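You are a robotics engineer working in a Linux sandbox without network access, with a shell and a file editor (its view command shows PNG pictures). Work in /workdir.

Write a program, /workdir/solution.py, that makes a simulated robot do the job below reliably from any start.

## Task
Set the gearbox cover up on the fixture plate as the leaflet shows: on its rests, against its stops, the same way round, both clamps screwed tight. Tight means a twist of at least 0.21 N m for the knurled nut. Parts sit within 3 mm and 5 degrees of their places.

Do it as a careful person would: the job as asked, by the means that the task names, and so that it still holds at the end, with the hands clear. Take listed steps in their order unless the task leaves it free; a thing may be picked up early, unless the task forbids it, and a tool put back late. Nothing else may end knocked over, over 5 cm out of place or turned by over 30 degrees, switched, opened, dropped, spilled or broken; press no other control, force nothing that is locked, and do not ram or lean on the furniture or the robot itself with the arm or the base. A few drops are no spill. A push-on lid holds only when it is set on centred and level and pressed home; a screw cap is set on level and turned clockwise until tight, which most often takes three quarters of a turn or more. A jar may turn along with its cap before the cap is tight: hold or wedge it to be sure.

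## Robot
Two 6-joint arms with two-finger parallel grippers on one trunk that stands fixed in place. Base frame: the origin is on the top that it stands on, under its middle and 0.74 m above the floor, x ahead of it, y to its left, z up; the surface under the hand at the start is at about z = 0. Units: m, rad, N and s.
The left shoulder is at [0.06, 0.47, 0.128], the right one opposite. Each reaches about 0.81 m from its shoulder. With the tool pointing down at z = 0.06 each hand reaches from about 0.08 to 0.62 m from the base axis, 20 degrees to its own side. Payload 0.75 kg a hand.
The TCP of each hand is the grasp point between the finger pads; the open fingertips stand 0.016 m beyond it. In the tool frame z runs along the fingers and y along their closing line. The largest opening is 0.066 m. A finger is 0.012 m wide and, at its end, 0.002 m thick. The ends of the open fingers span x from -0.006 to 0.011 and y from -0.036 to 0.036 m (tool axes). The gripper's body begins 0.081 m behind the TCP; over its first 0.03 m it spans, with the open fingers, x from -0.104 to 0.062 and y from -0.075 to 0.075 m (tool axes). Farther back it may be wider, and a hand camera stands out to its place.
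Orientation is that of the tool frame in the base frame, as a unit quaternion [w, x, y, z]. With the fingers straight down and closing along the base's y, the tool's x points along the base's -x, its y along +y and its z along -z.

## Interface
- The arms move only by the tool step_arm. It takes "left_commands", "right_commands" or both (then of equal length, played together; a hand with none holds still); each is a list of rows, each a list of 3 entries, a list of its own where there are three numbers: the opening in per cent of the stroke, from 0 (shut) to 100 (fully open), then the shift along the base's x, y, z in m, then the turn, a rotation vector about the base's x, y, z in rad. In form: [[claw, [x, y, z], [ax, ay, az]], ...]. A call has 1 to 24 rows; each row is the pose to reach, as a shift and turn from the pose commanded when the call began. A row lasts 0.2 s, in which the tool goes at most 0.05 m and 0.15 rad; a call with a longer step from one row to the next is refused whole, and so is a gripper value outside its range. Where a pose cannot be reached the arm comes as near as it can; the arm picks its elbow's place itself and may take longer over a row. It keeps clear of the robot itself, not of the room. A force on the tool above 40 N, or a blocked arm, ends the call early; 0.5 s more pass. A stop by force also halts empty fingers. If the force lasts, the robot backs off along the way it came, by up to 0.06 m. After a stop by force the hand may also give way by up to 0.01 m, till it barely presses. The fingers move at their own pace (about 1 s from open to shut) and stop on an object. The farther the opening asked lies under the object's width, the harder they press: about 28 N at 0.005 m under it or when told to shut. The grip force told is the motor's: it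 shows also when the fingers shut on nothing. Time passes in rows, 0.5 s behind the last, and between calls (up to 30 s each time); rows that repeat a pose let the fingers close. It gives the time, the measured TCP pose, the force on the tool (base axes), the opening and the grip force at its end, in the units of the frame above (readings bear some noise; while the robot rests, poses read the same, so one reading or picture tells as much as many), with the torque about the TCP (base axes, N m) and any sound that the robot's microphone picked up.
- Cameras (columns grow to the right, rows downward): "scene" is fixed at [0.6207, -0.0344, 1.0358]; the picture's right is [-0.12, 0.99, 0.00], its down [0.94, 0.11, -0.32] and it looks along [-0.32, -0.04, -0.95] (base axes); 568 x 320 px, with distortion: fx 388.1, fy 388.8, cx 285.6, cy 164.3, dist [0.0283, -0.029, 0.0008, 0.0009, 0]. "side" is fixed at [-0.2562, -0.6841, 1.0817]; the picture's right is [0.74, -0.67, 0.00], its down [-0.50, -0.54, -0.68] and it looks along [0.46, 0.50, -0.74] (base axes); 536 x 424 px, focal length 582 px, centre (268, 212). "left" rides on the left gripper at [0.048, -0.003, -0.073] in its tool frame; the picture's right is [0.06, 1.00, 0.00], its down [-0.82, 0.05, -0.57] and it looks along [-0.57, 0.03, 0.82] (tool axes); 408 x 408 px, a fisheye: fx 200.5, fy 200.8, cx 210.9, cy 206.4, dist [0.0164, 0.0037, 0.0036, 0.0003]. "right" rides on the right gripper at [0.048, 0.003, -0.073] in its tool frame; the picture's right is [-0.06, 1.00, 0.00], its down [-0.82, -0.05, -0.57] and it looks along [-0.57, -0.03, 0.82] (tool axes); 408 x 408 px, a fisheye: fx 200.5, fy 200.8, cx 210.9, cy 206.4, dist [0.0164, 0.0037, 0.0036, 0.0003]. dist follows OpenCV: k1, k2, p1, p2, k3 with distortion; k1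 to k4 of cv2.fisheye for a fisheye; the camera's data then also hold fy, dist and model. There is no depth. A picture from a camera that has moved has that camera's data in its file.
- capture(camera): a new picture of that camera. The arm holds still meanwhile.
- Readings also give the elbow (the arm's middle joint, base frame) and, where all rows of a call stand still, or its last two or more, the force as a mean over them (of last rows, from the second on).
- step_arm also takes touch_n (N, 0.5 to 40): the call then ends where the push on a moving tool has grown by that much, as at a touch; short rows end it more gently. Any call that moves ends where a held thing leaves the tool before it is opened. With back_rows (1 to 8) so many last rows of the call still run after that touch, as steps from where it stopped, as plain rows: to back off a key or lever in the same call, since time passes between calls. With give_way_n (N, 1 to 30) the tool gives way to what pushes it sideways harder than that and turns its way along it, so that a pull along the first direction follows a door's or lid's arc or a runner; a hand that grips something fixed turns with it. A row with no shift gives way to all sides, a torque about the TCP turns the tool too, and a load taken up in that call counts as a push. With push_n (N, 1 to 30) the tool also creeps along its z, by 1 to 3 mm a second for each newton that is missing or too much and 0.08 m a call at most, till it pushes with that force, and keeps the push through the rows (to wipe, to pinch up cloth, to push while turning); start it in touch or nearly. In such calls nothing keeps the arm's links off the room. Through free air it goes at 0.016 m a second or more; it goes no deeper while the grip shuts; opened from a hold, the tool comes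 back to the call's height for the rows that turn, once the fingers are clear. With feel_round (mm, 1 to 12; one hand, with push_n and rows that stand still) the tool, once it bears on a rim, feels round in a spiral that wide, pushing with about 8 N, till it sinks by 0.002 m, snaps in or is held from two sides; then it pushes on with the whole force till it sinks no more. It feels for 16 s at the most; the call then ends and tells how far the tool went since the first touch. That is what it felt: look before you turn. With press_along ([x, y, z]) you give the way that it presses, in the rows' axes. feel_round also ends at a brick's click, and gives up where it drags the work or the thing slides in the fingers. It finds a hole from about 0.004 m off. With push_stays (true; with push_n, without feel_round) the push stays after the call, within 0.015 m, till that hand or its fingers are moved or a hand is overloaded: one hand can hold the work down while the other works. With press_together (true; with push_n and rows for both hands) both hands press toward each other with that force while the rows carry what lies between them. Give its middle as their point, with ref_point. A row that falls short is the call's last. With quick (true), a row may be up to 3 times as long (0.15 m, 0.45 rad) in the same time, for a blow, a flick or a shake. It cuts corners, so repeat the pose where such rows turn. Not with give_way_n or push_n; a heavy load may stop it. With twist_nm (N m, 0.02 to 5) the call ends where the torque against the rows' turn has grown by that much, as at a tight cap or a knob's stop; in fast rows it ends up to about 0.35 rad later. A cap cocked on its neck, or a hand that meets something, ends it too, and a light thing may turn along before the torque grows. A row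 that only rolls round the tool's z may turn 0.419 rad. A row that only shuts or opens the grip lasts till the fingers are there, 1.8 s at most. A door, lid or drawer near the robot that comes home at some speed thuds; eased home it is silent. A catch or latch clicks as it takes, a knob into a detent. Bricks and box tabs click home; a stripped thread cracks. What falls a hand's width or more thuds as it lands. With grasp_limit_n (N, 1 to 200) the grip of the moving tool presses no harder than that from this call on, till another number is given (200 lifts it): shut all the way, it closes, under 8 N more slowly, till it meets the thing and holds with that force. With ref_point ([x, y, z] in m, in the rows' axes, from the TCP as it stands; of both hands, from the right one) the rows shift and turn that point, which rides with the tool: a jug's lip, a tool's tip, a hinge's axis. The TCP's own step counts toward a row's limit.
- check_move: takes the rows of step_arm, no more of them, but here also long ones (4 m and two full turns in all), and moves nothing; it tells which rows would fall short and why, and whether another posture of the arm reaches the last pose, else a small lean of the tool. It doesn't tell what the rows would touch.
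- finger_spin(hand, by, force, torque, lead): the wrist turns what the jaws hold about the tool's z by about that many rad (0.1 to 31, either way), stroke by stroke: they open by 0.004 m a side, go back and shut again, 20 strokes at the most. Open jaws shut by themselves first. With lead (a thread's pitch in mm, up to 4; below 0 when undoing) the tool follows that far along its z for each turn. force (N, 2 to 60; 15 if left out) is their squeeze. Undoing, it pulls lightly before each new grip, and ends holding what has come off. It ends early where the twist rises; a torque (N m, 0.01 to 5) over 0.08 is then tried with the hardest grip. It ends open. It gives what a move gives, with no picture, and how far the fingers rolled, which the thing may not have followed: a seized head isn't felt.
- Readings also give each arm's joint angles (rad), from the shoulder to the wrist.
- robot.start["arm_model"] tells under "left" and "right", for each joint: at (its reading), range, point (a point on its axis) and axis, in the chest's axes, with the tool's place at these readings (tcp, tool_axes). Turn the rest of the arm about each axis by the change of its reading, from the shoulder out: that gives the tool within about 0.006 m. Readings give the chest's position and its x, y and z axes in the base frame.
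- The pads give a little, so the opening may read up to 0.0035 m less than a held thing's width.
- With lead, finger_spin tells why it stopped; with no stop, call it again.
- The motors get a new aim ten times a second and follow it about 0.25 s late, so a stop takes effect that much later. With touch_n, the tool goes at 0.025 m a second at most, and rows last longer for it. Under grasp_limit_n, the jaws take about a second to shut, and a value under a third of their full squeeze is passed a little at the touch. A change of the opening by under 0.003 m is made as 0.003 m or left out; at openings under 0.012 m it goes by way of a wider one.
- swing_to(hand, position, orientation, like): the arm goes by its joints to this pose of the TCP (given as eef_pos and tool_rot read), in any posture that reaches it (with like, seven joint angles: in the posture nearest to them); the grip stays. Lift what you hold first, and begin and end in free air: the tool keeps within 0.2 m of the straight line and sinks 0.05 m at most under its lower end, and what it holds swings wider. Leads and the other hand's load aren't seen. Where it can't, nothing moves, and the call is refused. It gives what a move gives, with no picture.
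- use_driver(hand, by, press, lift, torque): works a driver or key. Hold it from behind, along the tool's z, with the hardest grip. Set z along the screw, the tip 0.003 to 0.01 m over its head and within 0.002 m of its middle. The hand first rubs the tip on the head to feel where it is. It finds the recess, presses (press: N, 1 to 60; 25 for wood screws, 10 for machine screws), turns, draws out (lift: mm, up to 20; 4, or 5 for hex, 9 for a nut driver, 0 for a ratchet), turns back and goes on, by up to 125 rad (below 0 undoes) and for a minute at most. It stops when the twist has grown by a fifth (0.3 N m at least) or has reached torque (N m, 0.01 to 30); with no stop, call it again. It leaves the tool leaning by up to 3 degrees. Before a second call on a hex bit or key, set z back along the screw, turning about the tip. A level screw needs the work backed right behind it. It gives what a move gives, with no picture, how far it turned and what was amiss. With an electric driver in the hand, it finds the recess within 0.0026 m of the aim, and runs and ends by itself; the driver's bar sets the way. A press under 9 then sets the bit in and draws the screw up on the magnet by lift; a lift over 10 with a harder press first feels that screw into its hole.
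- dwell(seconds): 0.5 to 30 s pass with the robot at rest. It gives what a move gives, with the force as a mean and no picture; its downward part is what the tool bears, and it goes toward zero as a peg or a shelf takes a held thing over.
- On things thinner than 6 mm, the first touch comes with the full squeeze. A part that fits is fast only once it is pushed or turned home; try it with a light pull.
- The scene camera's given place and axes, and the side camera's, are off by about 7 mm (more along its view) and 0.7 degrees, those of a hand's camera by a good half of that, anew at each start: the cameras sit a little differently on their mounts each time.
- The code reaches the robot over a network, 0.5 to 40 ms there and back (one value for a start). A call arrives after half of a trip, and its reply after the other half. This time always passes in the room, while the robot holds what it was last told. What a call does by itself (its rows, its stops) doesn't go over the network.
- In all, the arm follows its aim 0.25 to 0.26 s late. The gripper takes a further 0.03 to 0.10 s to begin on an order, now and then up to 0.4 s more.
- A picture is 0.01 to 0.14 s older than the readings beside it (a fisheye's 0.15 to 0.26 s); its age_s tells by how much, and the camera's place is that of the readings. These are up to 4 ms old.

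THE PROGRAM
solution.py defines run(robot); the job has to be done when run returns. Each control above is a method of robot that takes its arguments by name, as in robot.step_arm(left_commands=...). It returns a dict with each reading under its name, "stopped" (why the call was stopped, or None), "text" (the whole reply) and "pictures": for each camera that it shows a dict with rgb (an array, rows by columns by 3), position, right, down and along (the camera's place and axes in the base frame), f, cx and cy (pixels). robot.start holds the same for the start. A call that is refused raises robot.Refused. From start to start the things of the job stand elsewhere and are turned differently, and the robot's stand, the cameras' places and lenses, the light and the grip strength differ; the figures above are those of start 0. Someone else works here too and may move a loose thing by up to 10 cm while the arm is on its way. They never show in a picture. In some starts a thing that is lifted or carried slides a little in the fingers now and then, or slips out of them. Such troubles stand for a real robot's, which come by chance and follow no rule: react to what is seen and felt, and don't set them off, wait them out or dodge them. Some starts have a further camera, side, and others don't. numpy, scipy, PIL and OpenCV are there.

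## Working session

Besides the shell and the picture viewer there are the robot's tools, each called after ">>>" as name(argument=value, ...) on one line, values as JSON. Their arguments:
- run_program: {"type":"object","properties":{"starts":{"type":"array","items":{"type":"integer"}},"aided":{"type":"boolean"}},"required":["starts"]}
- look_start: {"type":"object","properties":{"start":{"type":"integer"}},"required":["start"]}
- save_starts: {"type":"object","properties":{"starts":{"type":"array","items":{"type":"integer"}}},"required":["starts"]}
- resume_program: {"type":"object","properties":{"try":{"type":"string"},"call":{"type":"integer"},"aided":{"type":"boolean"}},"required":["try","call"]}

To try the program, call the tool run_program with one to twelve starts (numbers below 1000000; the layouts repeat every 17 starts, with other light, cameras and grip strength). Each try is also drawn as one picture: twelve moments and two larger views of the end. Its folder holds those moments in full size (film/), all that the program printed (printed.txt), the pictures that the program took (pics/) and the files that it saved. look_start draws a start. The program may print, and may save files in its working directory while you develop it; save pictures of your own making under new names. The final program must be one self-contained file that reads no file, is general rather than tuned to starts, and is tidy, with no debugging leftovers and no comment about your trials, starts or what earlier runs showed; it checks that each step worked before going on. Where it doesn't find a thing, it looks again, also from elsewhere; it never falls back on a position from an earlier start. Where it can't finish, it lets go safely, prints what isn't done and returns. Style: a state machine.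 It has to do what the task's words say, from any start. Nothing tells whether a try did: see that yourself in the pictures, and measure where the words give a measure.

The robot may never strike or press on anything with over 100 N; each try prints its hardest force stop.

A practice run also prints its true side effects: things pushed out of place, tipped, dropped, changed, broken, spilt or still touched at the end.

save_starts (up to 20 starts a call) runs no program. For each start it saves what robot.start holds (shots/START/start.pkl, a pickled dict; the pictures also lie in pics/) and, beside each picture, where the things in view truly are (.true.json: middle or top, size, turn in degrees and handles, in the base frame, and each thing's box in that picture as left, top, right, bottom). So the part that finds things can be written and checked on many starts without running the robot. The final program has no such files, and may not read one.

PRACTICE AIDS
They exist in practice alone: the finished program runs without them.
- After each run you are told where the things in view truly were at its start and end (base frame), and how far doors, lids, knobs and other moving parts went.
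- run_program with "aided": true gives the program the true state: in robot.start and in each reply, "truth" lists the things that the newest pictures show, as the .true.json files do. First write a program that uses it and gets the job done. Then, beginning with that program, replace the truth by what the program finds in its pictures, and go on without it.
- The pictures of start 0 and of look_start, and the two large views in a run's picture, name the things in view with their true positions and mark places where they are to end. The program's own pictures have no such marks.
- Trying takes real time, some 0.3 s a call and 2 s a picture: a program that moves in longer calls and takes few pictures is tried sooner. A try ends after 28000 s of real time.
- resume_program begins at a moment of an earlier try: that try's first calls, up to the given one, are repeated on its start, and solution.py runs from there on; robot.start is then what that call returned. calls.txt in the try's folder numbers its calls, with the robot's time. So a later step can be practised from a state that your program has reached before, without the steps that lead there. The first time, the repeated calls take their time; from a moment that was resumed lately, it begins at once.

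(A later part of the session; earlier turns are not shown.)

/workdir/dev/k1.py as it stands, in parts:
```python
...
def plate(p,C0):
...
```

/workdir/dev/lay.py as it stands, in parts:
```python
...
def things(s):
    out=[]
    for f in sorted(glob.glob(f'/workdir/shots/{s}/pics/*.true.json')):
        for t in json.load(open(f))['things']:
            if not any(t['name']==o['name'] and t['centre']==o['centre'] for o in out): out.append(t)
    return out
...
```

```bash
cd /workdir; python - <<'E'
import pickle,numpy as np
for s in (0,5,12):
    st=pickle.load(open(f'shots/{s}/start.pkl','rb'))
    print([k for k in st if not k.startswith(('left','right'))], st.get('chest position'),st.get('chest axes'))
    m=st['arm_model']['right']; print(m['point'][0],m['point'][1],m['range'])
print({k:(v if k!='rgb' else v.shape) for k,v in st['pictures']['right'].items()})
E
cat runs/005_start1/calls.txt | head -8; cat runs/004_start4/printed.txt | head -30
```

```text
['stopped', 'text', 'clock', 'chest position', 'chest axes', 'pictures', 'arm_model'] [0.0001, -0.0001, 0.1282] [[1.0, -0.0002, 0.0], [0.0002, 1.0, 0.0], [0.0, 0.0, 1.0]]
[0.06, -0.47, -0.048] [0.06, -0.47, 0.0] [[-3.05433, 3.05433], [-1.81514, 1.22173], [0.0, 0.0], [0.03491, 3.10669], [-3.05433, 3.05433], [-1.8326, 2.19911], [-3.05433, 3.05433]]
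['stopped', 'text', 'clock', 'chest position', 'chest axes', 'pictures', 'arm_model'] [-0.0, -0.0001, 0.1281] [[1.0, -0.0002, 0.0], [0.0002, 1.0, 0.0], [0.0, 0.0, 1.0]]
[0.06, -0.47, -0.048] [0.06, -0.47, 0.0] [[-3.05433, 3.05433], [-1.81514, 1.22173], [0.0, 0.0], [0.03491, 3.10669], [-3.05433, 3.05433], [-1.8326, 2.19911], [-3.05433, 3.05433]]
['stopped', 'text', 'clock', 'chest position', 'chest axes', 'pictures', 'arm_model'] [-0.0, 0.0001, 0.1279] [[1.0, -0.0002, 0.0], [0.0002, 1.0, 0.0], [0.0, 0.0, 1.0]]
[0.06, -0.47, -0.048] [0.06, -0.47, 0.0] [[-3.05433, 3.05433], [-1.81514, 1.22173], [0.0, 0.0], [0.03491, 3.10669], [-3.05433, 3.05433], [-1.8326, 2.19911], [-3.05433, 3.05433]]
{'position': array([ 0.271 , -0.1504,  0.3507]), 'right': array([ 0.0599,  0.9982, -0.0111]), 'down': array([ 0.8203, -0.0429,  0.5703]), 'along': array([ 0.5688, -0.0433, -0.8214]), 'f': 200.5, 'cx': 210.9, 'cy': 206.4, 'fy': 200.8, 'dist': array([0.0164, 0.0037, 0.0036, 0.0003]), 'model': 'fisheye', 'age_s': 0.195, 'rgb': (408, 408, 3)}
1 1.5 s swing_to
2 2.2 s step_arm
3 2.9 s step_arm
4 3.6 s step_arm
5 4.3 s step_arm
6 5.0 s step_arm
7 5.8 s step_arm
8 6.5 s step_arm
right [1, 0, 0] [0.  0.1 0.2] [3.0, 4.0, -3.5]
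right [1, 0, 0] [0.3 0.1 1.7] [-5.5, -5.5, -5.4]
right [1, 0, 0] [0.6 0.1 1. ] [-3.8, -3.9, -4.0]
right [1, 0, 0] [1.2 0.2 2.8] [-7.1, -8.8, -6.4]
right [-1, 0, 0] [ 0.1 -0.1  0.1] [8.0, 11.0, 3.2]
right [-1, 0, 0] [0.  0.  0.1] [7.4, 9.4, 3.4]
right [-1, 0, 0] [-0.8 -0.3 -1.8] [12.4, 15.5, 4.9]
right [-1, 0, 0] [-0.1  0.  -0.1] [11.6, 14.6, 3.9]
right [-1, 0, 0] [-1.9  0.5 -1.7] [13.0, 17.1, 5.3]
right [-1, 0, 0] [-0.5  0.4 -0.6] [14.4, 16.7, 5.5]
right [0, 1, 0] [-0.5  0.3  0. ] [11.8, 13.9, 3.3]
right [0, 1, 0] [-0.3  0.1  0.2] [0.1, 0.4, -2.9]
right [0, 1, 0] [-0.4  0.4  0.3] [0.1, -0.5, -3.2]
right [0, 1, 0] [0.  1.5 2.5] [-7.0, -8.8, -6.8]
right [0, -1, 0] [0.  0.  0.3] [-1.8, -1.8, -3.1]
right [0, -1, 0] [0.  0.  0.1] [7.4, 10.1, 2.2]
right [0, -1, 0] [-0.1  0.   0. ] [9.9, 12.4, 3.7]
right [0, -1, 0] [-0.7 -1.1 -2.9] [12.5, 16.8, 4.4]
right [0, -1, 0] [-0.1 -0.4 -1.2] [13.3, 17.4, 5.1]
right [0, -1, 0] [ 0.4 -0.5 -1.2] [12.9, 17.4, 4.6]
right [0, 0, 1] [ 0.  -0.1  0.1] [8.2, 10.7, 0.7]
right [0, 0, 1] [ 0.  -0.1  0.2] [7.9, 10.1, 0.0]
right [0, 0, 1] [-0.1 -0.2  2.1] [11.7, 15.5, 2.2]
right [0, 0, 1] [-0.9 -1.2  0.7] [-0.7, -0.5, -4.5]
right [0, 0, -1] [ 0.1 -0.1  0.4] [3.1, 4.4, -2.1]
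right [0, 0, -1] [0.1 0.2 0.2] [8.8, 14.4, 2.9]
right [0, 0, -1] [0.4 0.3 0.1] [10.5, 15.3, 4.4]
right [0, 0, -1] [ 0.1 -0.3 -2. ] [13.1, 17.0, 4.5]
right [0, 0, -1] [-0.2 -0.3 -1.8] [12.9, 18.7, 4.5]
right [0, 0, -1] [ 0.  -0.1  0. ] [7.0, 10.0, 1.7]
```

```bash
mkdir -p /workdir/src; cd /workdir/src
cat > a_base.py <<'E'
"""Set the gearbox cover up on the fixture plate: rests, stops, cover, clamps, nuts.

The program is a state machine (class Job). It first calibrates both arms and their cameras on the
plate's grid of holes. From then on it looks, chooses the first step of the leaflet that is still
open, fetches a part for it, fits the part and checks the result.

Lengths are in metres, angles in radians, and a pose is a 4 x 4 matrix in the base frame.
"""
import itertools
import math
from dataclasses import dataclass, field

import cv2
import numpy as np
from scipy.optimize import least_squares

# ----------------------------------------------------------------------------------------------
# Geometry
# ----------------------------------------------------------------------------------------------

MM = 0.001
DEG = math.pi / 180
EX, EY, EZ = np.eye(3)
inv = np.linalg.inv
norm = np.linalg.norm


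def unit(vector):
    return vector / (norm(vector, axis=-1, keepdims=True) + 1e-12)


def shift(*offset):
    """The pose that shifts by a vector, or by x, y and z."""
    pose = np.eye(4)
    pose[:3, 3] = np.ravel(offset)
    return pose


def turn(vector):
    """The pose that turns about the origin by a rotation vector."""
    pose = np.eye(4)
    pose[:3, :3] = cv2.Rodrigues(np.array(vector, float))[0]
    return pose


def turn_vector(pose):
    return cv2.Rodrigues(pose[:3, :3])[0].ravel()


def twist(vector):
    """The pose for six numbers: a shift and a rotation vector."""
    return shift(vector[:3]) @ turn(vector[3:])


def untwist(pose):
    return np.r_[pose[:3, 3], turn_vector(pose)]


def difference(start, end):
    """The shift and the turn, along the base's axes, that lead from one pose to another."""
    return np.r_[end[:3, 3] - start[:3, 3], turn_vector(end @ inv(start))]


def displaced(pose, change):
    """The inverse of difference."""
    return shift(pose[:3, 3] + change[:3]) @ turn(change[3:]) @ shift(-pose[:3, 3]) @ pose


def carried(pose, points):
    """Points given in a pose's own frame, in the frame that the pose is given in."""
    return np.asarray(points) @ pose[:3, :3].T + pose[:3, 3]


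def axes_pose(x, y, z, position):
    left, _, right = np.linalg.svd(np.column_stack([x, y, z]))
    pose = shift(position)
    pose[:3, :3] = left @ right
    return pose


def along_axis(axis, position):
    """A pose with the given z axis, for round things."""
    axis = unit(np.asarray(axis, float))
    side = unit(np.cross(EZ, axis)) if abs(axis[2]) < 0.95 else unit(np.cross(axis, EX))
    return axes_pose(np.cross(side, axis), side, axis, position)


def angle_between(first, second):
    return math.acos(np.clip(unit(first) @ unit(second), -1, 1))


def heading(pose):
    return math.atan2(pose[1, 0], pose[0, 0])


def levelled(pose, height):
    return shift(pose[0, 3], pose[1, 3], height) @ turn(EZ * heading(pose))


def gauss_newton(residual, size, rounds=3):
    """The small vector that minimises a nearly linear residual."""
    vector = np.zeros(size)
    for _ in range(rounds):
        value = residual(vector)
        slope = np.column_stack([(residual(vector + 3e-5 * e) - value) / 3e-5 for e in np.eye(size)])
        vector = vector - np.linalg.solve(slope.T @ slope + 1e-6 * np.eye(size), slope.T @ value)
    return vector


@dataclass
class Solid:
    """A box, or a cylinder along its z, given by its middle and its half sizes."""
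    pose: np.ndarray
    half: np.ndarray
    round: bool = False

    def placed(self, pose):
        return Solid(pose @ self.pose, self.half, self.round)

    def distance(self, points):
        """Signed distance of points from the surface."""
        local = np.abs((points - self.pose[:3, 3]) @ self.pose[:3, :3])
        if self.round:
            over = np.stack([np.hypot(local[..., 0], local[..., 1]), local[..., 2]], -1) - self.half[1:]
        else:
            over = local - self.half
        return norm(np.maximum(over, 0), axis=-1) + np.minimum(over.max(-1), 0)

    def skin(self, spacing):
        """Points all over the surface."""
        ticks = [np.linspace(-h, h, math.ceil(2 * h / spacing) + 1) for h in self.half]
        if self.round:
            around = np.linspace(0, 2 * math.pi, math.ceil(2 * math.pi * self.half[0] / spacing) + 4)
            points = [(self.half[0] * math.cos(a), self.half[0] * math.sin(a), z)
                      for a in around for z in ticks[2]]
        else:
            points = [p for p in itertools.product(*ticks) if np.isclose(np.abs(p), self.half).any()]
        return carried(self.pose, points)


def box(x, y, z):
    """A box from its ranges in millimetres."""
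    ranges = np.array([x, y, z]) * MM
    return Solid(shift(ranges.mean(1)), np.ptp(ranges, axis=1) / 2)


def cylinder(diameter, z, at=(0, 0)):
    """An upright cylinder from its diameter, its range of z and its place, in millimetres."""
    half = np.array([diameter, diameter, z[1] - z[0]]) * MM / 2
    return Solid(shift(np.array([*at, np.mean(z)]) * MM), half, True)


class Setback(Exception):
    """A step did not work out; the job recovers and tries again."""


E
cat > b_arm.py <<'E'
# ----------------------------------------------------------------------------------------------
# Arms
# ----------------------------------------------------------------------------------------------

SHOULDER = np.array([0.06, 0.47, 0.1282])
ELBOW_OFFSET, LINK, HAND_LENGTH = 0.05955, 0.3, 0.1998
JOINT_LOW = np.array([-3.0, -1.7, 0.45, -3.0, 0.25, -3.0])
JOINT_HIGH = np.array([3.0, 1.17, 3.0, 3.0, 2.14, 3.0])
LEVER = np.array([0.5, 0.5, 0.35, 0.2, 0.2, 0.05])  # about how far a joint moves the fingers per radian
STROKE = 0.066

# Sections of a finger in the tool frame, in millimetres: z, lowest x, highest x, thickness.
FINGER = np.array([[16.5, -2.5, 7, 2], [0, -7.5, 11, 7], [-40, -20, 22, 20], [-57, -25, 27, 29],
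                   [-81, -25, 27, 29]]) * MM
HAND_BODY = [box((-30, 32), (-75, 75), (-111, -81)), box((-104, -30), (-23, 23), (-135, -88)),
             box((32, 62), (-16, 16), (-105, -73)), cylinder(90, (-240, -111))]
BODY_POINTS = np.vstack([solid.skin(12 * MM) for solid in HAND_BODY])


def finger_sections(opening, side, depths):
    """The four corners of one finger (side is 1 or -1) at each of some values of the tool's z."""
    low, high, thick = (np.interp(-depths, -FINGER[:, 0], FINGER[:, k]) for k in (1, 2, 3))
    corners = [(x, side * (opening / 2 + y), depths) for x in (low, high) for y in (0 * thick, thick)]
    return np.array(corners).transpose(2, 0, 1)


def finger_points(opening):
    depths = np.r_[16.5:-20:-4, -20:-82:-8] * MM
    corners = np.vstack([finger_sections(opening, side, depths) for side in (1, -1)])
    return np.vstack([corners, (corners + corners[:, [2, 3, 0, 1]]) / 2,
                      (corners + corners[:, [1, 0, 3, 2]]) / 2]).reshape(-1, 3)


def quaternion_pose(quaternion, position):
    w, vector = quaternion[0], np.array(quaternion[1:])
    return shift(position) @ turn(unit(vector) * 2 * math.atan2(norm(vector), w))


def pose_quaternion(pose):
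    vector = turn_vector(pose)
    return [math.cos(norm(vector) / 2), *(unit(vector) * math.sin(norm(vector) / 2)).tolist()]


class Link:
    """The connection to the robot, with the latest readings of both arms."""

    def __init__(self, robot):
        self.robot = robot
        self.readings = robot.start

    def call(self, control, **arguments):
        try:
            self.readings = getattr(self.robot, control)(**arguments)
        except self.robot.Refused as refusal:
            raise Setback(f"{control} was refused: {refusal}") from refusal
        return self.readings


class Arm:
    """One arm. Its poses are true ones: the readings are corrected by the calibrated joint offsets.

    Friction makes each joint trail its aim by an amount that depends on the way it turns. The arm
    keeps learning these amounts and lets the aims lead by them.
    """

    def __init__(self, link, name):
        self.link, self.name = link, name
        self.side = 1 if name == "left" else -1
        self.shoulder = SHOULDER * [1, self.side, 1]
        self.offset = np.zeros(6)
        self.nominal_mount = inv(self.read_pose()) @ picture_pose(link.robot.start["pictures"][name])
        self.mount = self.nominal_mount
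        self.lead = np.array([[3.5, -4, 3, 6, 6, 6], [-3.5, -35, -11, -6, -6, -6]]) * 1e-3
        self.aim = None
        self.opening = STROKE

    # Kinematics

    def forward(self, joints):
        swivel = turn(EZ * joints[0])
        forearm = swivel @ turn(EY * (joints[1] + joints[2]))
        elbow = carried(swivel @ turn(EY * joints[1]), [ELBOW_OFFSET, 0, LINK])
        wrist = turn(EZ * joints[3]) @ turn(EY * joints[4]) @ turn(EZ * joints[5])
        return shift(self.shoulder + elbow) @ forearm @ shift(EZ * LINK) @ wrist @ shift(EZ * HAND_LENGTH)

    def inverse(self, pose):
        x, y, z = pose[:3, 3] - pose[:3, 2] * HAND_LENGTH - self.shoulder
        upper, slant = math.hypot(ELBOW_OFFSET, LINK), math.atan2(ELBOW_OFFSET, LINK)
        bend = math.acos(min(1.0, (x * x + y * y + z * z - upper ** 2 - LINK ** 2) / (2 * upper * LINK)))
        swivel = math.atan2(y, x)
        lean = (math.atan2(math.hypot(x, y), z) - slant
                - math.atan2(LINK * math.sin(bend), upper + LINK * math.cos(bend)))
        wrist = (turn(EZ * swivel) @ turn(EY * (lean + bend + slant))).T @ pose
        return np.array([swivel, lean, bend + slant, math.atan2(wrist[1, 2], wrist[0, 2]),
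                         math.acos(np.clip(wrist[2, 2], -1, 1)), math.atan2(wrist[2, 1], -wrist[2, 0])])

    def reaches(self, joints):
        read = joints - self.offset
        return bool((read > JOINT_LOW).all() and (read < JOINT_HIGH).all())

    def strain(self, pose):
        """0 for an easy posture, 1 or more near the limits, infinite out of reach."""
        joints = self.inverse(pose)
        if not self.reaches(joints):
            return math.inf
        near = [(1.15 - joints[2]) / 0.45, (abs(joints[3]) - 1.8) / 0.9, (abs(joints[5]) - 2.4) / 0.4,
                (0.9 - joints[4]) / 0.5, (joints[4] - 1.9) / 0.2, (joints[1] - 0.95) / 0.2]
        return float((np.maximum(near, 0) ** 2).sum())

    def line(self, start, end, spacing=20 * MM):
        """Joint values along a straight way, or None where the arm cannot follow it."""
        change = difference(start, end)
        count = max(1, math.ceil(max(norm(change[:3]), norm(change[3:]) * 0.25) / spacing))
        path = np.array([self.inverse(displaced(start, change * k / count)) for k in range(count + 1)])
        smooth = np.abs(np.diff(path, axis=0)).max() < 0.6
        return list(path[1:]) if smooth and all(map(self.reaches, path[1:])) else None

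    # Readings

    def reading(self, name):
        return self.link.readings[f"{self.name}_{name}"]

    def read_pose(self):
        return quaternion_pose(self.reading("tool_rot"), self.reading("eef_pos"))

    @property
    def joints(self):
        return self.inverse(self.read_pose()) + self.offset

    @property
    def pose(self):
        return self.forward(self.joints)

    @property
    def width(self):
        return self.reading("width")

    def camera_pose(self, read_joints):
        return self.forward(read_joints + self.offset) @ self.mount

    def look(self):
        picture = self.link.robot.capture(camera=self.name)["pictures"][self.name]
        return View(picture, self)

    # Motion

    def play(self, aims, **options):
        """Run through commanded poses, in as many rows and calls as that takes. Tells of a stop."""
        poses, last = [], self.aim
        for aim in aims:
            change = difference(last, aim)
            count = max(1, math.ceil(max(norm(change[:3]) / 0.045, norm(change[3:]) / 0.14)))
            poses += [displaced(last, change * (k + 1) / count) for k in range(count)]
            last = aim
        claw = float(np.clip(100 * self.opening / STROKE, 0, 100))
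        while poses:
            changes = [difference(self.aim, pose) for pose in poses[:24]]
            count = next((k for k, change in enumerate(changes) if norm(change[3:]) > 2.5), len(changes))
            rows = [[claw, change[:3].tolist(), change[3:].tolist()] for change in changes[:count]]
            stopped = self.link.call("step_arm", **{f"{self.name}_commands": rows}, **options)["stopped"]
            if stopped:
                self.aim = self.read_pose()
                return stopped
            self.aim, poses = poses[count - 1], poses[count:]
        return None

    def follow(self, path, learn=True, **options):
        """Go through true joint values, with the aims leading against friction. Tells of a stop."""
        at, aim = self.joints, self.inverse(self.aim)
        way, aims = np.zeros(6), []
        for joints in path:
            moves = np.abs(joints - at) * LEVER > 0.25 * MM
            way = np.where(moves, np.sign(joints - at), way)
            at = np.where(moves, joints, at)
            aim = np.where(moves, at - self.offset + np.where(way > 0, *self.lead), aim)
            aims.append(self.forward(aim))
        stopped = self.play(aims + aims[-1:], **options)
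        if learn and not stopped:
            found = aim - (self.joints - self.offset)
            for row, sign in enumerate((1, -1)):
                change = np.clip(found - self.lead[row], -0.008, 0.008)
                self.lead[row] += 0.6 * change * (way == sign)
        return stopped

    def go(self, path, **options):
        if path is None:
            raise Setback(f"the {self.name} arm cannot follow a planned way")
        stopped = self.follow(path, **options)
        if stopped:
            raise Setback(f"the {self.name} arm was stopped: {stopped}")

    def move(self, pose, spacing=20 * MM, **options):
        self.go(self.line(self.pose, pose, spacing), **options)

    def settle(self, pose, tolerance=0.5 * MM, spacing=10 * MM):
        """Move to a pose in free air, and correct till the fingers are there."""
        for _ in range(5):
            self.move(pose, spacing)
            miss = difference(self.pose, pose)
            if norm(miss[:3] * [1, 1, 0.6]) < tolerance:
                break
        return miss

    def grip(self, opening, **options):
        """Set the fingers' opening and wait till they are there."""
        self.opening = opening
        return self.play([self.aim] * 3, **options)

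    def anchor(self):
        """In free air: make the commanded pose a known one."""
        self.aim = self.forward(self.joints - self.offset + self.lead.mean(0))
        self.link.call("swing_to", hand=self.name, position=self.aim[:3, 3].tolist(),
                       orientation=pose_quaternion(self.aim))


E
cat > c_view.py <<'E'
# ----------------------------------------------------------------------------------------------
# Pictures
# ----------------------------------------------------------------------------------------------

def picture_pose(picture):
    return axes_pose(picture["right"], picture["down"], picture["along"], picture["position"])


def sample(image, pixels):
    """Bilinear samples of an image at an array of pixel positions; 0 outside it."""
    flat = pixels.reshape(-1, pixels.shape[-2], 2).astype(np.float32)
    return cv2.remap(image, flat, None, cv2.INTER_LINEAR).reshape(pixels.shape[:-1] + image.shape[2:])


def grid(x_range, y_range, spacing, height=0.0):
    x, y = np.meshgrid(np.arange(*x_range, spacing), np.arange(*y_range, spacing))
    return np.stack([x, y, np.full_like(x, height)], -1)


class View:
    """A picture of a hand's fisheye camera, and where it was taken from."""

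    def __init__(self, picture, arm):
        self.rgb = picture["rgb"].astype(np.float32)
        self.gray = self.rgb.mean(2)
        self.focal = np.array([picture["f"], picture["fy"]])
        self.centre = np.array([picture["cx"], picture["cy"]])
        self.warp = np.r_[picture["dist"][::-1], 1.0]
        self.read_joints = arm.inverse(picture_pose(picture) @ inv(arm.nominal_mount))
        self.pose = arm.camera_pose(self.read_joints)
        self.tool = self.pose @ inv(arm.mount)
        self.free = self.unhidden(arm.width)

    def unhidden(self, opening):
        """1 where the picture shows the room rather than the hand itself or the lens's rim."""
        free = np.zeros(self.gray.shape, np.uint8)
        cv2.circle(free, tuple(self.centre.astype(int).tolist()), 222, 1, -1)
        free[:2] = free[-2:] = free[:, :2] = free[:, -2:] = 0
        for side in (1, -1):
            sections = finger_sections(opening, side, np.linspace(16.5, -60, 12) * MM)
            corners = self.project(carried(self.tool, sections))
            for pair in zip(corners, corners[1:]):
                cv2.fillConvexPoly(free, cv2.convexHull(np.vstack(pair).round().astype(np.int32)), 0)
        return free.astype(np.float32)

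    def pixels(self, local):
        """Pixel positions of points in the camera's frame."""
        across = np.hypot(local[..., 0], local[..., 1]) + 1e-12
        angle = np.minimum(np.arctan2(across, local[..., 2]), 1.7)
        scale = angle * np.polyval(self.warp, angle * angle) / across
        return local[..., :2] * scale[..., None] * self.focal + self.centre

    def project(self, points):
        return self.pixels((points - self.pose[:3, 3]) @ self.pose[:3, :3])

    def local_rays(self, pixels):
        plane = (np.asarray(pixels, float) - self.centre) / self.focal
        angle = radius = norm(plane, axis=-1, keepdims=True) + 1e-12
        for _ in range(5):
            angle = radius / np.polyval(self.warp, angle * angle)
        return np.concatenate([plane * np.sin(angle) / radius, np.cos(angle)], -1)

    def rays(self, pixels):
        return self.local_rays(pixels) @ self.pose[:3, :3].T

    def ground(self, pixels, height):
        """Where the rays through some pixels meet a level plane."""
        rays = self.rays(pixels)
        return self.pose[:3, 3] + rays * (self.pose[2, 3] - height) / np.maximum(-rays[..., 2:], 1e-3)

    def shows(self, points):
        return sample(self.free, self.project(np.atleast_2d(points))) > 0.99


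E
cat > d_plate.py <<'E'
# ----------------------------------------------------------------------------------------------
# The fixture plate. Its frame lies in the middle of its top; x runs from column 1 to 9, y from
# row A to F.
# ----------------------------------------------------------------------------------------------

PITCH = 25 * MM
BOARD_TOP, PLATE_TOP = 12 * MM, 35 * MM
PLATE_HALF = np.array([122, 84]) * MM
REST_HOLES, STOP_HOLES, STUD_HOLES = ("C3", "C7", "D5"), ("D2", "E3", "E7"), ("B3", "B7")
HOLE_NAMES = [row + column for row in "ABCDEF" for column in "123456789"]


def hole(name):
    return np.array([int(name[1]) - 5, "ABCDEF".index(name[0]) - 2.5, 0]) * PITCH


HOLES = np.array([hole(name) for name in HOLE_NAMES])
LETTERING = np.array([(x, -75 * MM, 0) for x in HOLES[:9, 0]] + [(-112 * MM, y, 0) for y in HOLES[::9, 1]])
RIM = np.array([(x, side * PLATE_HALF[1], 0, 0, side, 0) for x in np.linspace(-0.115, 0.115, 24) for side in (1, -1)]
               + [(side * PLATE_HALF[0], y, 0, side, 0, 0) for y in np.linspace(-0.078, 0.078, 16) for side in (1, -1)])


@dataclass
class PlateSighting:
    pose: np.ndarray    # as seen from the view's pose; it may be a little out of level
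    holes: np.ndarray   # the holes that were measured, in the plate's frame
    pixels: np.ndarray  # and where they are in the picture


def fit_points(view, pose, points, pixels, rounds=3):
    """The pose that brings points onto their pixels, and the remaining errors."""
    weights = np.ones((len(points), 1))
    for _ in range(rounds):
        def residual(change):
            seen = view.project(carried(pose @ twist(change), points))
            return np.r_[((seen - pixels) * weights).ravel(), change * [30, 30, 30, 10, 10, 10]]
        pose = pose @ twist(gauss_newton(residual, 6, 1))
        errors = norm(view.project(carried(pose, points)) - pixels, axis=1)
        weights = 1 / np.hypot(1, errors[:, None] / max(0.5, np.median(errors)))
    return pose, errors


def hole_lattice(view, near):
    """A pose on the lattice of holes around a point, and the lattice points that show a hole."""
    ground = grid((near[0] - 0.22, near[0] + 0.22), (near[1] - 0.22, near[1] + 0.22), MM, PLATE_TOP)
    pixels = view.project(ground)
    top = sample(view.gray, pixels)
    around = cv2.medianBlur(top.astype(np.uint8), 17).astype(np.float32)
    soft = cv2.GaussianBlur(top, (0, 0), 1.3)
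    closed = cv2.morphologyEx(soft, cv2.MORPH_CLOSE, cv2.getStructuringElement(cv2.MORPH_ELLIPSE, (11, 11)))
    depth = (np.minimum(around, closed) - soft) / (around + 10)
    spots = ((depth == cv2.dilate(depth, np.ones((13, 13)))) & (depth > 0.15) & (around > 25) & (around < 170)
             & (sample(view.free, pixels) > 0.99))
    points, pixels = ground[spots], pixels[spots]
    steps = points[:, None] - points
    neighbours = np.abs(norm(steps, axis=2) - PITCH) < 4 * MM
    if neighbours.sum() < 12:
        return None
    bearing = np.arctan2(steps[..., 1], steps[..., 0])
    yaw = np.angle(np.exp(4j * bearing[neighbours]).sum()) / 4
    square = neighbours & (np.cos(4 * (bearing - yaw)) > 0.8)
    seed = np.argmax(square.sum(1) + 0.2 * square @ square.sum(1) - norm(points - view.pose[:3, 3], axis=1))
    pose = shift(points[seed]) @ turn(EZ * yaw)
    for radius, tolerance in ((40, 4), (60, 4), (85, 4), (120, 4), (250, 2.5), (250, 2.5)):
        eye, rays = carried(inv(pose), view.pose[:3, 3]), view.rays(pixels) @ pose[:3, :3]
        hits = eye - rays * eye[2] / rays[:, 2:]
        nodes = np.round(hits / PITCH) * PITCH
        good = (norm(hits - nodes, axis=1) < tolerance * MM) & (norm(nodes, axis=1) < radius * MM)
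        if good.sum() < 4:
            return None
        pose, _ = fit_points(view, pose, nodes[good], pixels[good])
    return pose, nodes[good]


def plate_likeness(view, pose):
    """How well the plate's rim and its white lettering show at a pose."""
    def probe(points):
        pixels = view.project(carried(pose, points))
        return sample(view.gray, pixels), sample(view.free, pixels) > 0.99

    patch = grid((-3 * MM, 3.1 * MM), (-3 * MM, 3.1 * MM), MM).reshape(-1, 3)
    plain, shown = probe(HOLES + [PITCH / 2, 0, 0])
    level = np.percentile(plain[shown], 40) if shown.any() else 0
    inside, shown_inside = probe(RIM[:, :3] - 3 * MM * RIM[:, 3:])
    outside, shown_outside = probe(RIM[:, :3] + 20 * MM * RIM[:, 3:])
    rim = np.where(inside > 1.7 * level, -1.0, np.where(np.abs(outside - inside) > 0.3 * level, 1.0, -1.0))
    marks, shown_marks = probe(LETTERING[:, None] + patch)
    bright = (marks.max(1) > 1.35 * level) & (marks.max(1) > 1.3 * marks.min(1)) & (marks.min(1) < 1.5 * level)
    return rim[shown_inside & shown_outside].sum() + 2 * np.where(bright, 1, -1)[shown_marks.all(1)].sum()


def measure_plate(view, pose):
    """Refine a pose of the plate on the centres of its holes."""
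    patch = grid((-8 * MM, 8.1 * MM), (-8 * MM, 8.1 * MM), 0.5 * MM).reshape(-1, 3)
    radius = norm(patch, axis=1)
    for _ in range(2):
        pixels = view.project(carried(pose, HOLES[:, None] + patch))
        shade = sample(view.gray, pixels)
        ring = shade[:, (radius > 6 * MM) & (radius < 8 * MM)]
        low, level, high = np.percentile(ring, (5, 50, 95), axis=1)
        darkest = shade[:, radius < 3 * MM].min(1)
        dark = np.clip((level[:, None] - shade) / (level - darkest + 2)[:, None] * 2 - 0.5, 0, 1) * (radius < 5.5 * MM)
        facing = unit(view.pose[:3, 3] - carried(pose, HOLES)) @ pose[:3, 2]
        good = ((high - low < 0.3 * level) & (darkest < 0.7 * level) & (dark.sum(1) > 32) & (dark.sum(1) < 200)
                & (facing > 0.45) & (sample(view.free, pixels).min(1) > 0.99))
        if good.sum() < 8:
            return None
        centres = HOLES[good] + dark[good] @ patch / dark[good].sum(1, keepdims=True)
        holes, pixels = HOLES[good] - 0.7 * MM * EZ, view.project(carried(pose, centres))
        pose, errors = fit_points(view, pose, holes, pixels)
    good = errors < 1.0
    return PlateSighting(pose, holes[good], pixels[good]) if good.sum() >= max(8, 0.75 * len(good)) else None


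def find_plate(view, expected=None):
    """Find the plate in a view. An expected pose only decides between equally good readings."""
    near = view.ground(view.centre, PLATE_TOP) if expected is None else expected[:3, 3]
    lattice = hole_lattice(view, near)
    if lattice is None:
        return None
    origin, nodes = lattice
    scored = []
    for quarter, seed in itertools.product(range(4), HOLES):
        layout = turn(EZ * quarter * math.pi / 2) @ shift(-seed)
        strays = (np.abs(carried(inv(layout), nodes)[:, :2]) > PLATE_HALF - 10 * MM).any(1).sum()
        if strays <= 0.15 * len(nodes):
            pose = origin @ layout
            familiar = expected is not None and norm(difference(expected, pose) * [1, 1, 0, 0, 0, 0.1]) < 10 * MM
            scored.append((plate_likeness(view, pose) - 4 * strays + 12 * familiar, pose))
    scored.sort(key=lambda entry: -entry[0])
    if not scored or scored[0][0] < 8 or (len(scored) > 1 and scored[0][0] < scored[1][0] + 5):
        return None
    return measure_plate(view, scored[0][1])


E
cat > /workdir/build.py <<'E'
import sys,glob
# build.py [extra files...] : solution.py = src/*.py + extras ; also dev/sol.py (importable)
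core=''.join(open(f).read() for f in sorted(glob.glob('/workdir/src/*.py')))
open('/workdir/dev/sol.py','w').write(core)
if len(sys.argv)>1 and sys.argv[1]=='-': sys.exit()
open('/workdir/solution.py','w').write(core+''.join('\n\n'+open(f).read() for f in sys.argv[1:]))
E
cd /workdir; python build.py -; cat > dev/t2.py <<'E'
from sol import *
import pickle,time,lay
np.set_printoptions(precision=2,suppress=True,linewidth=170)
class R: pass
for s in range(17):
    r=R(); r.start=pickle.load(open(f'../shots/{s}/start.pkl','rb')); L=Link(r)
    t=[t for t in lay.things(s) if t['name']=='fixture plate'][0]
    W=shift(*t['centre'][:2],PLATE_TOP)@turn(EZ*t['yaw']*DEG); out=[]
    for h in('right','left'):
        a=Arm(L,h); v=View(r.start['pictures'][h],a); t0=time.time(); p=find_plate(v)
        out.append(None if p is None else (len(p.holes),(difference(W,p.pose)*([1e3]*3+[1/DEG]*3)).round().astype(int).tolist(),int(plate_likeness(v,p.pose))))
    print(s,out,'%.2f'%(time.time()-t0))
E
cd dev; python t2.py
```

```text
0 [(46, [-5, 5, 1, 0, -1, 1], 98), (45, [6, 6, -10, 0, 1, 3], 76)] 0.06
1 [(43, [13, -6, -2, 0, 0, -7], 96), (49, [-11, -2, 7, -2, 5, 3], 88)] 0.06
2 [(51, [-3, -1, 10, 0, -1, -1], 108), (49, [-14, -12, 12, -2, 1, -2], 104)] 0.06
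3 [(51, [18, -22, -13, -4, -2, 1], 99), (46, [2, -7, -7, 1, -2, -2], 74)] 0.06
4 [(45, [3, -9, -7, -1, 1, 0], 93), (49, [-34, -37, 22, -6, 2, -6], 82)] 0.06
5 [(42, [-10, -10, -9, 0, 3, 1], 96), (28, [-11, -9, 5, -2, 1, -2], 71)] 0.06
6 [(43, [-22, -25, -5, -2, 5, 2], 89), None] 0.05
7 [(45, [7, 1, -2, 0, -1, -2], 93), (41, [-25, -4, 14, -3, 6, 0], 46)] 0.07
8 [(50, [-4, -8, 0, -2, 2, 0], 96), (45, [7, 2, -5, -1, -1, 2], 80)] 0.06
9 [(49, [4, -19, -7, -3, -1, 2], 97), (40, [11, 0, -1, 1, -3, 1], 75)] 0.06
10 [(47, [-1, 0, -2, 0, -1, 0], 96), (34, [12, -14, 1, -3, 0, 4], 88)] 0.06
11 [(51, [2, -16, -10, -3, 0, 1], 104), (44, [-6, 6, -10, 1, -1, -3], 81)] 0.07
12 [(48, [-6, 19, 5, 2, 0, 3], 98), (45, [11, 1, 1, 1, -2, 2], 82)] 0.06
13 [(48, [-3, -8, -8, 0, 1, 0], 79), (43, [-7, 4, -10, 0, 0, -2], 77)] 0.07
14 [(50, [-12, 7, -3, 2, 3, -1], 98), (46, [12, 1, -1, 0, -2, 2], 72)] 0.08
15 [(50, [2, -16, 0, -2, 0, 0], 101), (33, [4, -13, -9, -1, -1, 0], 81)] 0.06
16 [(51, [6, -10, -8, -1, 1, -1], 104), None] 0.03
```

```bash
cd /workdir; ls -la src dev | head -40; wc -l src/*
```

```text
dev:
total 2624
drwxr-xr-x 2 agent agent   4096 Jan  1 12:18 .
drwxr-xr-x 9 agent agent   4096 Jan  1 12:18 ..
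-rw-r--r-- 1 agent agent 869495 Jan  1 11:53 cal_004_start0.pkl
-rw-r--r-- 1 agent agent 879492 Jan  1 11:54 cal_004_start13.pkl
-rw-r--r-- 1 agent agent 855423 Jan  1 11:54 cal_004_start4.pkl
-rw-r--r-- 1 agent agent   1649 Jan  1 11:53 k0.py
-rw-r--r-- 1 agent agent   4656 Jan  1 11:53 k1.py
-rw-r--r-- 1 agent agent   2534 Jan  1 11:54 k2.py
-rw-r--r-- 1 agent agent    818 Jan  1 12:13 lay.py
-rw-r--r-- 1 agent agent  25292 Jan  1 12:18 sol.py
-rw-r--r-- 1 agent agent   1183 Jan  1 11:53 t1.py
-rw-r--r-- 1 agent agent    669 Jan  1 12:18 t2.py
-rw-r--r-- 1 agent agent   2973 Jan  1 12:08 xall.py
-rw-r--r-- 1 agent agent    971 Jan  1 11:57 xkin.py
-rw-r--r-- 1 agent agent   2002 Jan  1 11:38 xlib.py

src:
total 40
drwxr-xr-x 2 agent agent 4096 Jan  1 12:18 .
drwxr-xr-x 9 agent agent 4096 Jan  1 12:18 ..
-rw-r--r-- 1 agent agent 5103 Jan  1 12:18 a_base.py
-rw-r--r-- 1 agent agent 9615 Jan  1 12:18 b_arm.py
-rw-r--r-- 1 agent agent 3403 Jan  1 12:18 c_view.py
-rw-r--r-- 1 agent agent 7171 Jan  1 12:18 d_plate.py
  156 src/a_base.py
  215 src/b_arm.py
   74 src/c_view.py
  135 src/d_plate.py
  580 total
```

```bash
cd /workdir/src
cat > e_parts.py <<'E'
# ----------------------------------------------------------------------------------------------
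# The parts. Each one's z points up when it is fitted. A pin's frame lies under its head, that of
# the other parts in their underside; the cover and the clamps are fitted with the plate's axes.
# ----------------------------------------------------------------------------------------------

@dataclass(eq=False)
class Kind:
    name: str
    count: int
    solids: list   # the main body comes first
    colour: str

    def __post_init__(self):
        self.skin = np.vstack([solid.skin(6 * MM) for solid in self.solids])
        self.round = self.solids[0].round


PEG = 10 * MM
REST = Kind("rest", 3, [cylinder(16, (0, 16)), cylinder(6, (-10, 0))], "brass")
STOP = Kind("stop", 3, [cylinder(19, (0, 32)), cylinder(6, (-10, 0))], "red")
COVER = Kind("cover", 1, [box((-65, 65), (-27.5, 27.5), (0, 16)), cylinder(32, (16, 26), at=(15, 0))], "grey")
CLAMP = Kind("clamp", 2, [box((-9, 9), (-30, 26), (32, 42)), box((-9, 9), (-30, -20), (0, 32))], "blue")
NUT = Kind("nut", 2, [cylinder(28, (5, 15)), cylinder(16, (0, 5))], "grey")
KINDS = (REST, STOP, COVER, CLAMP, NUT)

STUD_TOP = 60 * MM
PLATE_SOLIDS = [box((-122, 122), (-84, 84), (-23, 0))] + [cylinder(7, (0, 60), hole(name)[:2] / MM)
                                                          for name in STUD_HOLES]


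@dataclass(eq=False)
class Part:
    kind: Kind
    pose: np.ndarray
    score: float = 1.0

    @property
    def middle(self):
        return (self.pose @ self.kind.solids[0].pose)[:3, 3]

    @property
    def tilt(self):
        return angle_between(self.pose[:3, 2], EZ)

    @property
    def solids(self):
        return [solid.placed(self.pose) for solid in self.kind.solids]


E
cat > g_world.py <<'E'
# ----------------------------------------------------------------------------------------------
# What is known of the table, and ways round it
# ----------------------------------------------------------------------------------------------

TABLE = box((-1000, 2000), (-2000, 2000), (-100, 0))
POLE = [cylinder(110, (0, 30)), cylinder(50, (0, 1100))]
UNSURVEYED = [box((150, 700), (-520, 420), (0, 100)), box((500, 700), (-300, 230), (0, 280))]
DOWN = turn(EY * math.pi)


def lowered(yaw, pitch=0.0, roll=0.0):
    """The tool pointing down; with a positive pitch, the fingers swing away from the camera's side."""
    return turn(EZ * yaw) @ turn(-EY * pitch) @ turn(EX * roll) @ DOWN


class World:
    def __init__(self, arms):
        self.arms = arms
        self.plate = None
        self.furniture = list(UNSURVEYED)
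        self.parts = []

    def obstacles(self, arm=None, without=()):
        """Everything that an arm's hand must not meet."""
        solids = [TABLE] + POLE + self.furniture
        if self.plate is not None:
            solids += [solid.placed(self.plate) for solid in PLATE_SOLIDS]
        solids += [solid for part in self.parts if part not in without for solid in part.solids]
        for other in self.arms:
            if arm is not None and other is not arm:
                fingers = box((-25, 27), (-62, 62), (-81, 17))
                solids += [solid.placed(other.pose) for solid in HAND_BODY + [fingers]]
        return solids


def gap(solids, points, limit=0.05):
    """The least distance between points and solids, as far as it is under a limit."""
    middle = points.mean(0)
    radius = norm(points - middle, axis=1).max()
    near = [solid for solid in solids if solid.distance(middle) < radius + limit]
    return min([limit] + [solid.distance(points).min() for solid in near])


def hand_gap(solids, pose, tips):
    """The room around a hand; tips are the points of its fingers and of what they hold."""
    return min(gap(solids, carried(pose, tips)), gap(solids, carried(pose, BODY_POINTS)) - 5 * MM)


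def raised(arm, pose, height):
    """A pose lifted to a height, and drawn toward the shoulder if that would stretch the arm."""
    rise = max(0.0, height - pose[2, 3])
    wrist = pose[:3, 3] - pose[:3, 2] * HAND_LENGTH - arm.shoulder
    reach = math.sqrt(max(max(norm(wrist), 0.55) ** 2 - (wrist[2] + rise) ** 2, 0.01))
    pull = min(1.0, reach / norm(wrist[:2])) - 1
    return shift(wrist[0] * pull, wrist[1] * pull, rise) @ pose


def route(arm, goal, solids, tips):
    """The lowest clear way from where the arm is to a pose, as joint values."""
    start = arm.pose
    margin = min(15 * MM, hand_gap(solids, start, tips) - MM, hand_gap(solids, goal, tips) - MM)
    for height in np.r_[0, max(start[2, 3], goal[2, 3]) + np.array([0, 15, 30, 50, 80, 120, 170]) * MM]:
        first, second = raised(arm, start, height), raised(arm, goal, height)
        up, down = arm.line(start, first), arm.line(second, goal)
        if up is None or down is None:
            continue
        begin, end = arm.inverse(first), arm.inverse(second)
        count = math.ceil(max(np.abs(end - begin) / [0.05, 0.05, 0.07, 0.1, 0.1, 0.12]) + 1e-6)
        path = up + list(np.linspace(begin, end, count + 1)[1:]) + down
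        if all(hand_gap(solids, arm.forward(joints), tips) >= margin for joints in path):
            return path
    return None


def vantage(arm, orientation, point, distance, above=10 * DEG):
    """The tool pose from which the camera sees a point a little off its axis, clear of the fingers."""
    sight = carried(arm.mount, np.array([0, -math.sin(above), math.cos(above)]) * distance)
    return shift(point) @ orientation @ shift(-sight)


def spread(entries, distance, count):
    """Choose entries that lie far apart, beginning with the first."""
    chosen = entries[:1]
    while len(chosen) < min(count, len(entries)):
        chosen.append(max(entries, key=lambda entry: min(distance(entry, other) for other in chosen)))
    return chosen


def calibration_poses(arm, world, count=8):
    solids, tips = world.obstacles(arm), finger_points(STROKE)
    leans = np.array([-22, 0, 22]) * DEG
    poses = [vantage(arm, lowered(yaw, pitch, roll), world.plate[:3, 3], distance)
             for yaw, pitch, roll, distance in itertools.product(np.arange(12) * 30 * DEG, leans, leans, (0.2, 0.26))]
    postures = [arm.inverse(pose) for pose in poses if arm.strain(pose) < 0.6 and hand_gap(solids, pose, tips) > 0.02]
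    postures = spread(postures, lambda a, b: norm((a - b) * [1, 1, 1, 1, 1, 0.35]), count)
    return [arm.forward(joints) for joints in sorted(postures, key=lambda joints: joints[5])]


def calibrate(arms, samples, plate):
    """Fit the joint offsets and the camera mounts to sightings (arm, view, plate's pose) of the plate.

    Returns the plate's pose and the misfit of each sighting in standard deviations.
    """
    scatter = np.array([0.7 * MM] * 3 + [0.25 * DEG] * 3)
    prior = np.array([1, 1, 1, 3, 3, 3] + [4] * 3 + [0.5] * 3) * ([DEG] * 6 + [MM] * 3 + [DEG] * 3)
    seen = [(arm, view.read_joints, inv(view.pose) @ pose) for arm, view, pose in samples]

    def misfits(vector):
        for arm, values in zip(arms, vector[3:].reshape(-1, 12) * prior):
            arm.offset, arm.mount = values[:6], arm.nominal_mount @ twist(values[6:])
        pose = plate @ shift(*vector[:2] * MM, 0) @ turn(EZ * vector[2] * DEG)
        return pose, np.array([difference(pose, arm.camera_pose(joints) @ local) / scatter
                               for arm, joints, local in seen])

    fit = least_squares(lambda vector: np.r_[misfits(vector)[1].ravel(), vector[3:]], np.zeros(3 + 12 * len(arms)),
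                        loss="soft_l1", f_scale=2.0, max_nfev=40)
    pose, errors = misfits(fit.x)
    return pose, np.sqrt((errors ** 2).mean(1))


E
cat > /workdir/dev/base.py <<'E'
# ---- development aids ----
import pickle, time
np.set_printoptions(precision=2,suppress=True,linewidth=170)
NAMES={'rest button':REST,'stop post':STOP,'cast gearbox cover':COVER,'heel clamp':CLAMP,'knurled nut':NUT}
LOG=[]; TRUTH=[]; TAG=['']
def mmd(d): return np.round(np.asarray(d)*([1e3]*3+[1/DEG]*3),1).tolist()
def mm(d): return np.round(np.asarray(d)*1e3,1).tolist()
def _look(self):
    r=self.link.robot.capture(camera=self.name); p=r['pictures'][self.name]; v=View(p,self)
    v.truth=r.get('truth') or []; v.index=len(LOG); TRUTH[:]=v.truth
    e=dict(pic={k:x for k,x in p.items() if k!='rgb'},png=cv2.imencode('.png',p['rgb'])[1].tobytes(),arm=self.name,width=self.width,offset=self.offset.copy(),mount=self.mount.copy(),nominal=self.nominal_mount,truth=v.truth,tag=TAG[0])
    LOG.append(e)
    with open('views.pkl','ab') as f: pickle.dump(e,f)
    return v
Arm.look=_look
def true_part(t):
    k=NAMES[t['name']]; c={REST:(0,0,3),STOP:(0,0,11),COVER:(0,0,13),CLAMP:(0,-2,21),NUT:(0,0,7.5)}[k]
    return Part(k,shift(t['centre'])@turn(EZ*t['yaw']*DEG)@turn(EX*t['tilt']*DEG)@shift(-np.array(c)*MM))
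def true_things(robot):
    out=[]
    for t in robot.start['truth']:
        if not any(t['name']==o['name'] and t['centre']==o['centre'] for o in out): out.append(t)
    return out
def true_plate(T):
    t=[t for t in T if t['name']=='fixture plate'][0]
    return shift(*t['centre'][:2],PLATE_TOP)@turn(EZ*t['yaw']*DEG)
E
cat > /workdir/dev/x1.py <<'E'
class Dev:
    def __init__(s,robot):
        s.link=Link(robot); s.left,s.right=s.arms=[Arm(s.link,'left'),Arm(s.link,'right')]; s.world=World(s.arms); s.robot=robot
    def travel(s,arm,goal,load=None,without=()):
        tips=finger_points(arm.opening if load is None else arm.width)
        if load is not None: tips=np.vstack([tips,load])
        arm.go(route(arm,goal,s.world.obstacles(arm,without),tips))
    def park(s,arm): s.travel(arm,shift(0.25,arm.side*0.36,0.2)@lowered(-arm.side*0.5))
    def calibrate(s):
        for a in s.arms: a.anchor()
        v=s.right.look(); s.world.plate=levelled(find_plate(v).pose,PLATE_TOP); samples=[]
        s.park(s.left)
        for a in (s.right,s.left):
            for p in calibration_poses(a,s.world):
                s.travel(a,p); v=a.look(); g=find_plate(v,s.world.plate)
                if g: samples.append((a,v,g.pose))
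            s.park(a)
        s.world.plate,e=calibrate(s.arms,samples,s.world.plate)
        print('cal',len(e),'max %.1f rms %.2f'%(e.max(),np.sqrt((e**2).mean())),'plate err',mmd(difference(true_plate(true_things(s.robot)),s.world.plate)),'t',s.link.readings['clock'])
        pickle.dump(dict(cal={a.name:(a.offset,a.mount) for a in s.arms},plate=s.world.plate,truth=true_things(s.robot),lead={a.name:a.lead for a in s.arms},aim={a.name:a.aim for a in s.arms},nominal={a.name:a.nominal_mount for a in s.arms},samples=[(a.name,v.read_joints,inv(v.pose)@p) for a,v,p in samples]),open('cal.pkl','wb'))
E
cat > /workdir/dev/x2.py <<'E'
def run(robot):
    d=Dev(robot); TAG[0]='cal'; d.calibrate(); W=d.world
    T=true_things(robot); b=[t for t in T if t['name'].endswith('board')][0]['centre']
    W.parts=[true_part(t) for t in T if t['name'] in NAMES]
    W.furniture=[box((b[0]*1e3-160,b[0]*1e3+160),(b[1]*1e3-350,b[1]*1e3+350),(0,24)),box((0,100),(-230,230),(0,290)).placed(shift(b[0]+.172,-.04,0)@turn(EY*22*DEG))]
    for a,pts in ((d.left,[(.3,.3,0),(.5,.3,0),(.5,.12,0),(.3,.1,0)]),(d.right,[(.3,-.38,0),(.48,-.38,0),(.46,-.12,0),(.3,-.15,0)])):
        TAG[0]='survey'
        for p in pts:
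            c=[vantage(a,lowered(y*DEG,pt*DEG),np.array(p),.26) for pt in(-15,0) for y in (0,-a.side*30,-a.side*60)]
            c=[q for q in c if a.strain(q)<1 and hand_gap(W.obstacles(a),q,finger_points(STROKE))>.02]
            d.travel(a,c[0]); a.look()
        for part in W.parts:
            if (part.middle[1]>0.03)!=(a is d.left): continue
            TAG[0]='close '+part.kind.name+' %d'%W.parts.index(part)
            c=[vantage(a,lowered(y*DEG,pt*DEG),part.middle,.14 if part.kind is not COVER else .17) for pt in(0,) for y in range(-180,180,20)]
            c=[q for q in c if a.strain(q)<1 and hand_gap(W.obstacles(a),q,finger_points(STROKE))>.012]
            c.sort(key=a.strain)
            for q in spread(c,lambda x,y:norm(x[:3,0]-y[:3,0]),3):
                try: d.travel(a,q); a.look()
                except Setback as e: print(e)
        d.park(a)
    print('done',len(LOG),d.link.readings['clock'], (d.left.lead*1e3).round(),(d.right.lead*1e3).round())
E
cd /workdir; python build.py dev/base.py dev/x1.py dev/x2.py; python -c "import solution"
```

```text
(no output)
```

>>> run_program(starts=[0], aided=true)

```text
start 0: the program ran to its end; ended at 306 s after 140 calls; force stops 0; side effects: none; picture: runs/006_start0/film.png
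truly, at the start (base frame, m): fixture plate middle [0.342, -0.09, 0.054], turned -90.0 degrees; rest button middle [0.327, 0.085, 0.026], turned -90.0 degrees; rest button middle [0.422, 0.331, 0.008], turned 5.0 degrees; rest button middle [0.376, 0.24, 0.025], turned -126.0 degrees; stop post middle [0.473, -0.146, 0.033], turned 104.0 degrees; stop post middle [0.415, 0.164, 0.033], turned -68.0 degrees; stop post middle [0.564, 0.188, 0.009], turned 89.0 degrees; cast gearbox cover middle [0.472, 0.14, 0.025], turned 93.0 degrees; heel clamp middle [0.43, -0.28, 0.041], turned -90.0 degrees; heel clamp middle [0.43, -0.36, 0.041], turned -90.0 degrees; knurled nut middle [0.501, -0.34, 0.02], turned 93.0 degrees; knurled nut middle [0.359, -0.454, 0.013], turned 177.0 degrees; measuring fixture kit board middle [0.372, -0.09, 0.012], turned -90.0 degrees; clamp holder middle [0.432, -0.32, 0.036], turned -90.0 degrees; red banana plug middle [0.252, 0.295, 0.006], turned -90.0 degrees; red test lead middle [0.406, 0.316, 0.003]
truly, at the end (base frame, m): fixture plate middle [0.342, -0.09, 0.054], turned -90.0 degrees; rest button middle [0.327, 0.085, 0.026], turned -90.0 degrees; rest button middle [0.422, 0.331, 0.008], turned 5.0 degrees; rest button middle [0.376, 0.24, 0.025], turned -126.0 degrees; stop post middle [0.473, -0.146, 0.033], turned 104.0 degrees; stop post middle [0.415, 0.164, 0.033], turned -68.0 degrees; stop post middle [0.564, 0.188, 0.009], turned 89.0 degrees; cast gearbox cover middle [0.472, 0.14, 0.025], turned 93.0 degrees; heel clamp middle [0.43, -0.28, 0.041], turned -90.0 degrees; heel clamp middle [0.43, -0.36, 0.041], turned -90.0 degrees; knurled nut middle [0.501, -0.34, 0.02], turned 93.0 degrees; knurled nut middle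 [0.359, -0.454, 0.013], turned 177.0 degrees; yellow banana plug middle [0.252, 0.38, 0.006], turned -90.0 degrees; red banana plug middle [0.252, 0.335, 0.006], turned -90.0 degrees; yellow banana plug middle [0.252, 0.42, 0.006], turned -90.0 degrees; red banana plug middle [0.252, 0.295, 0.006], turned -90.0 degrees
cal 16 max 0.6 rms 0.42 plate err [-0.9, -0.9, 0.0, 0.0, 0.0, -0.7] t 92.0
done 55 306.2 [[  0. -10.   4.   0.  -3.   5.]
 [ -2. -43.  -6.  -1.  -6.  -5.]] [[  3.   2.  -3.   1.   6.   3.]
 [  1. -28. -12.   0.   1.  -1.]]
```

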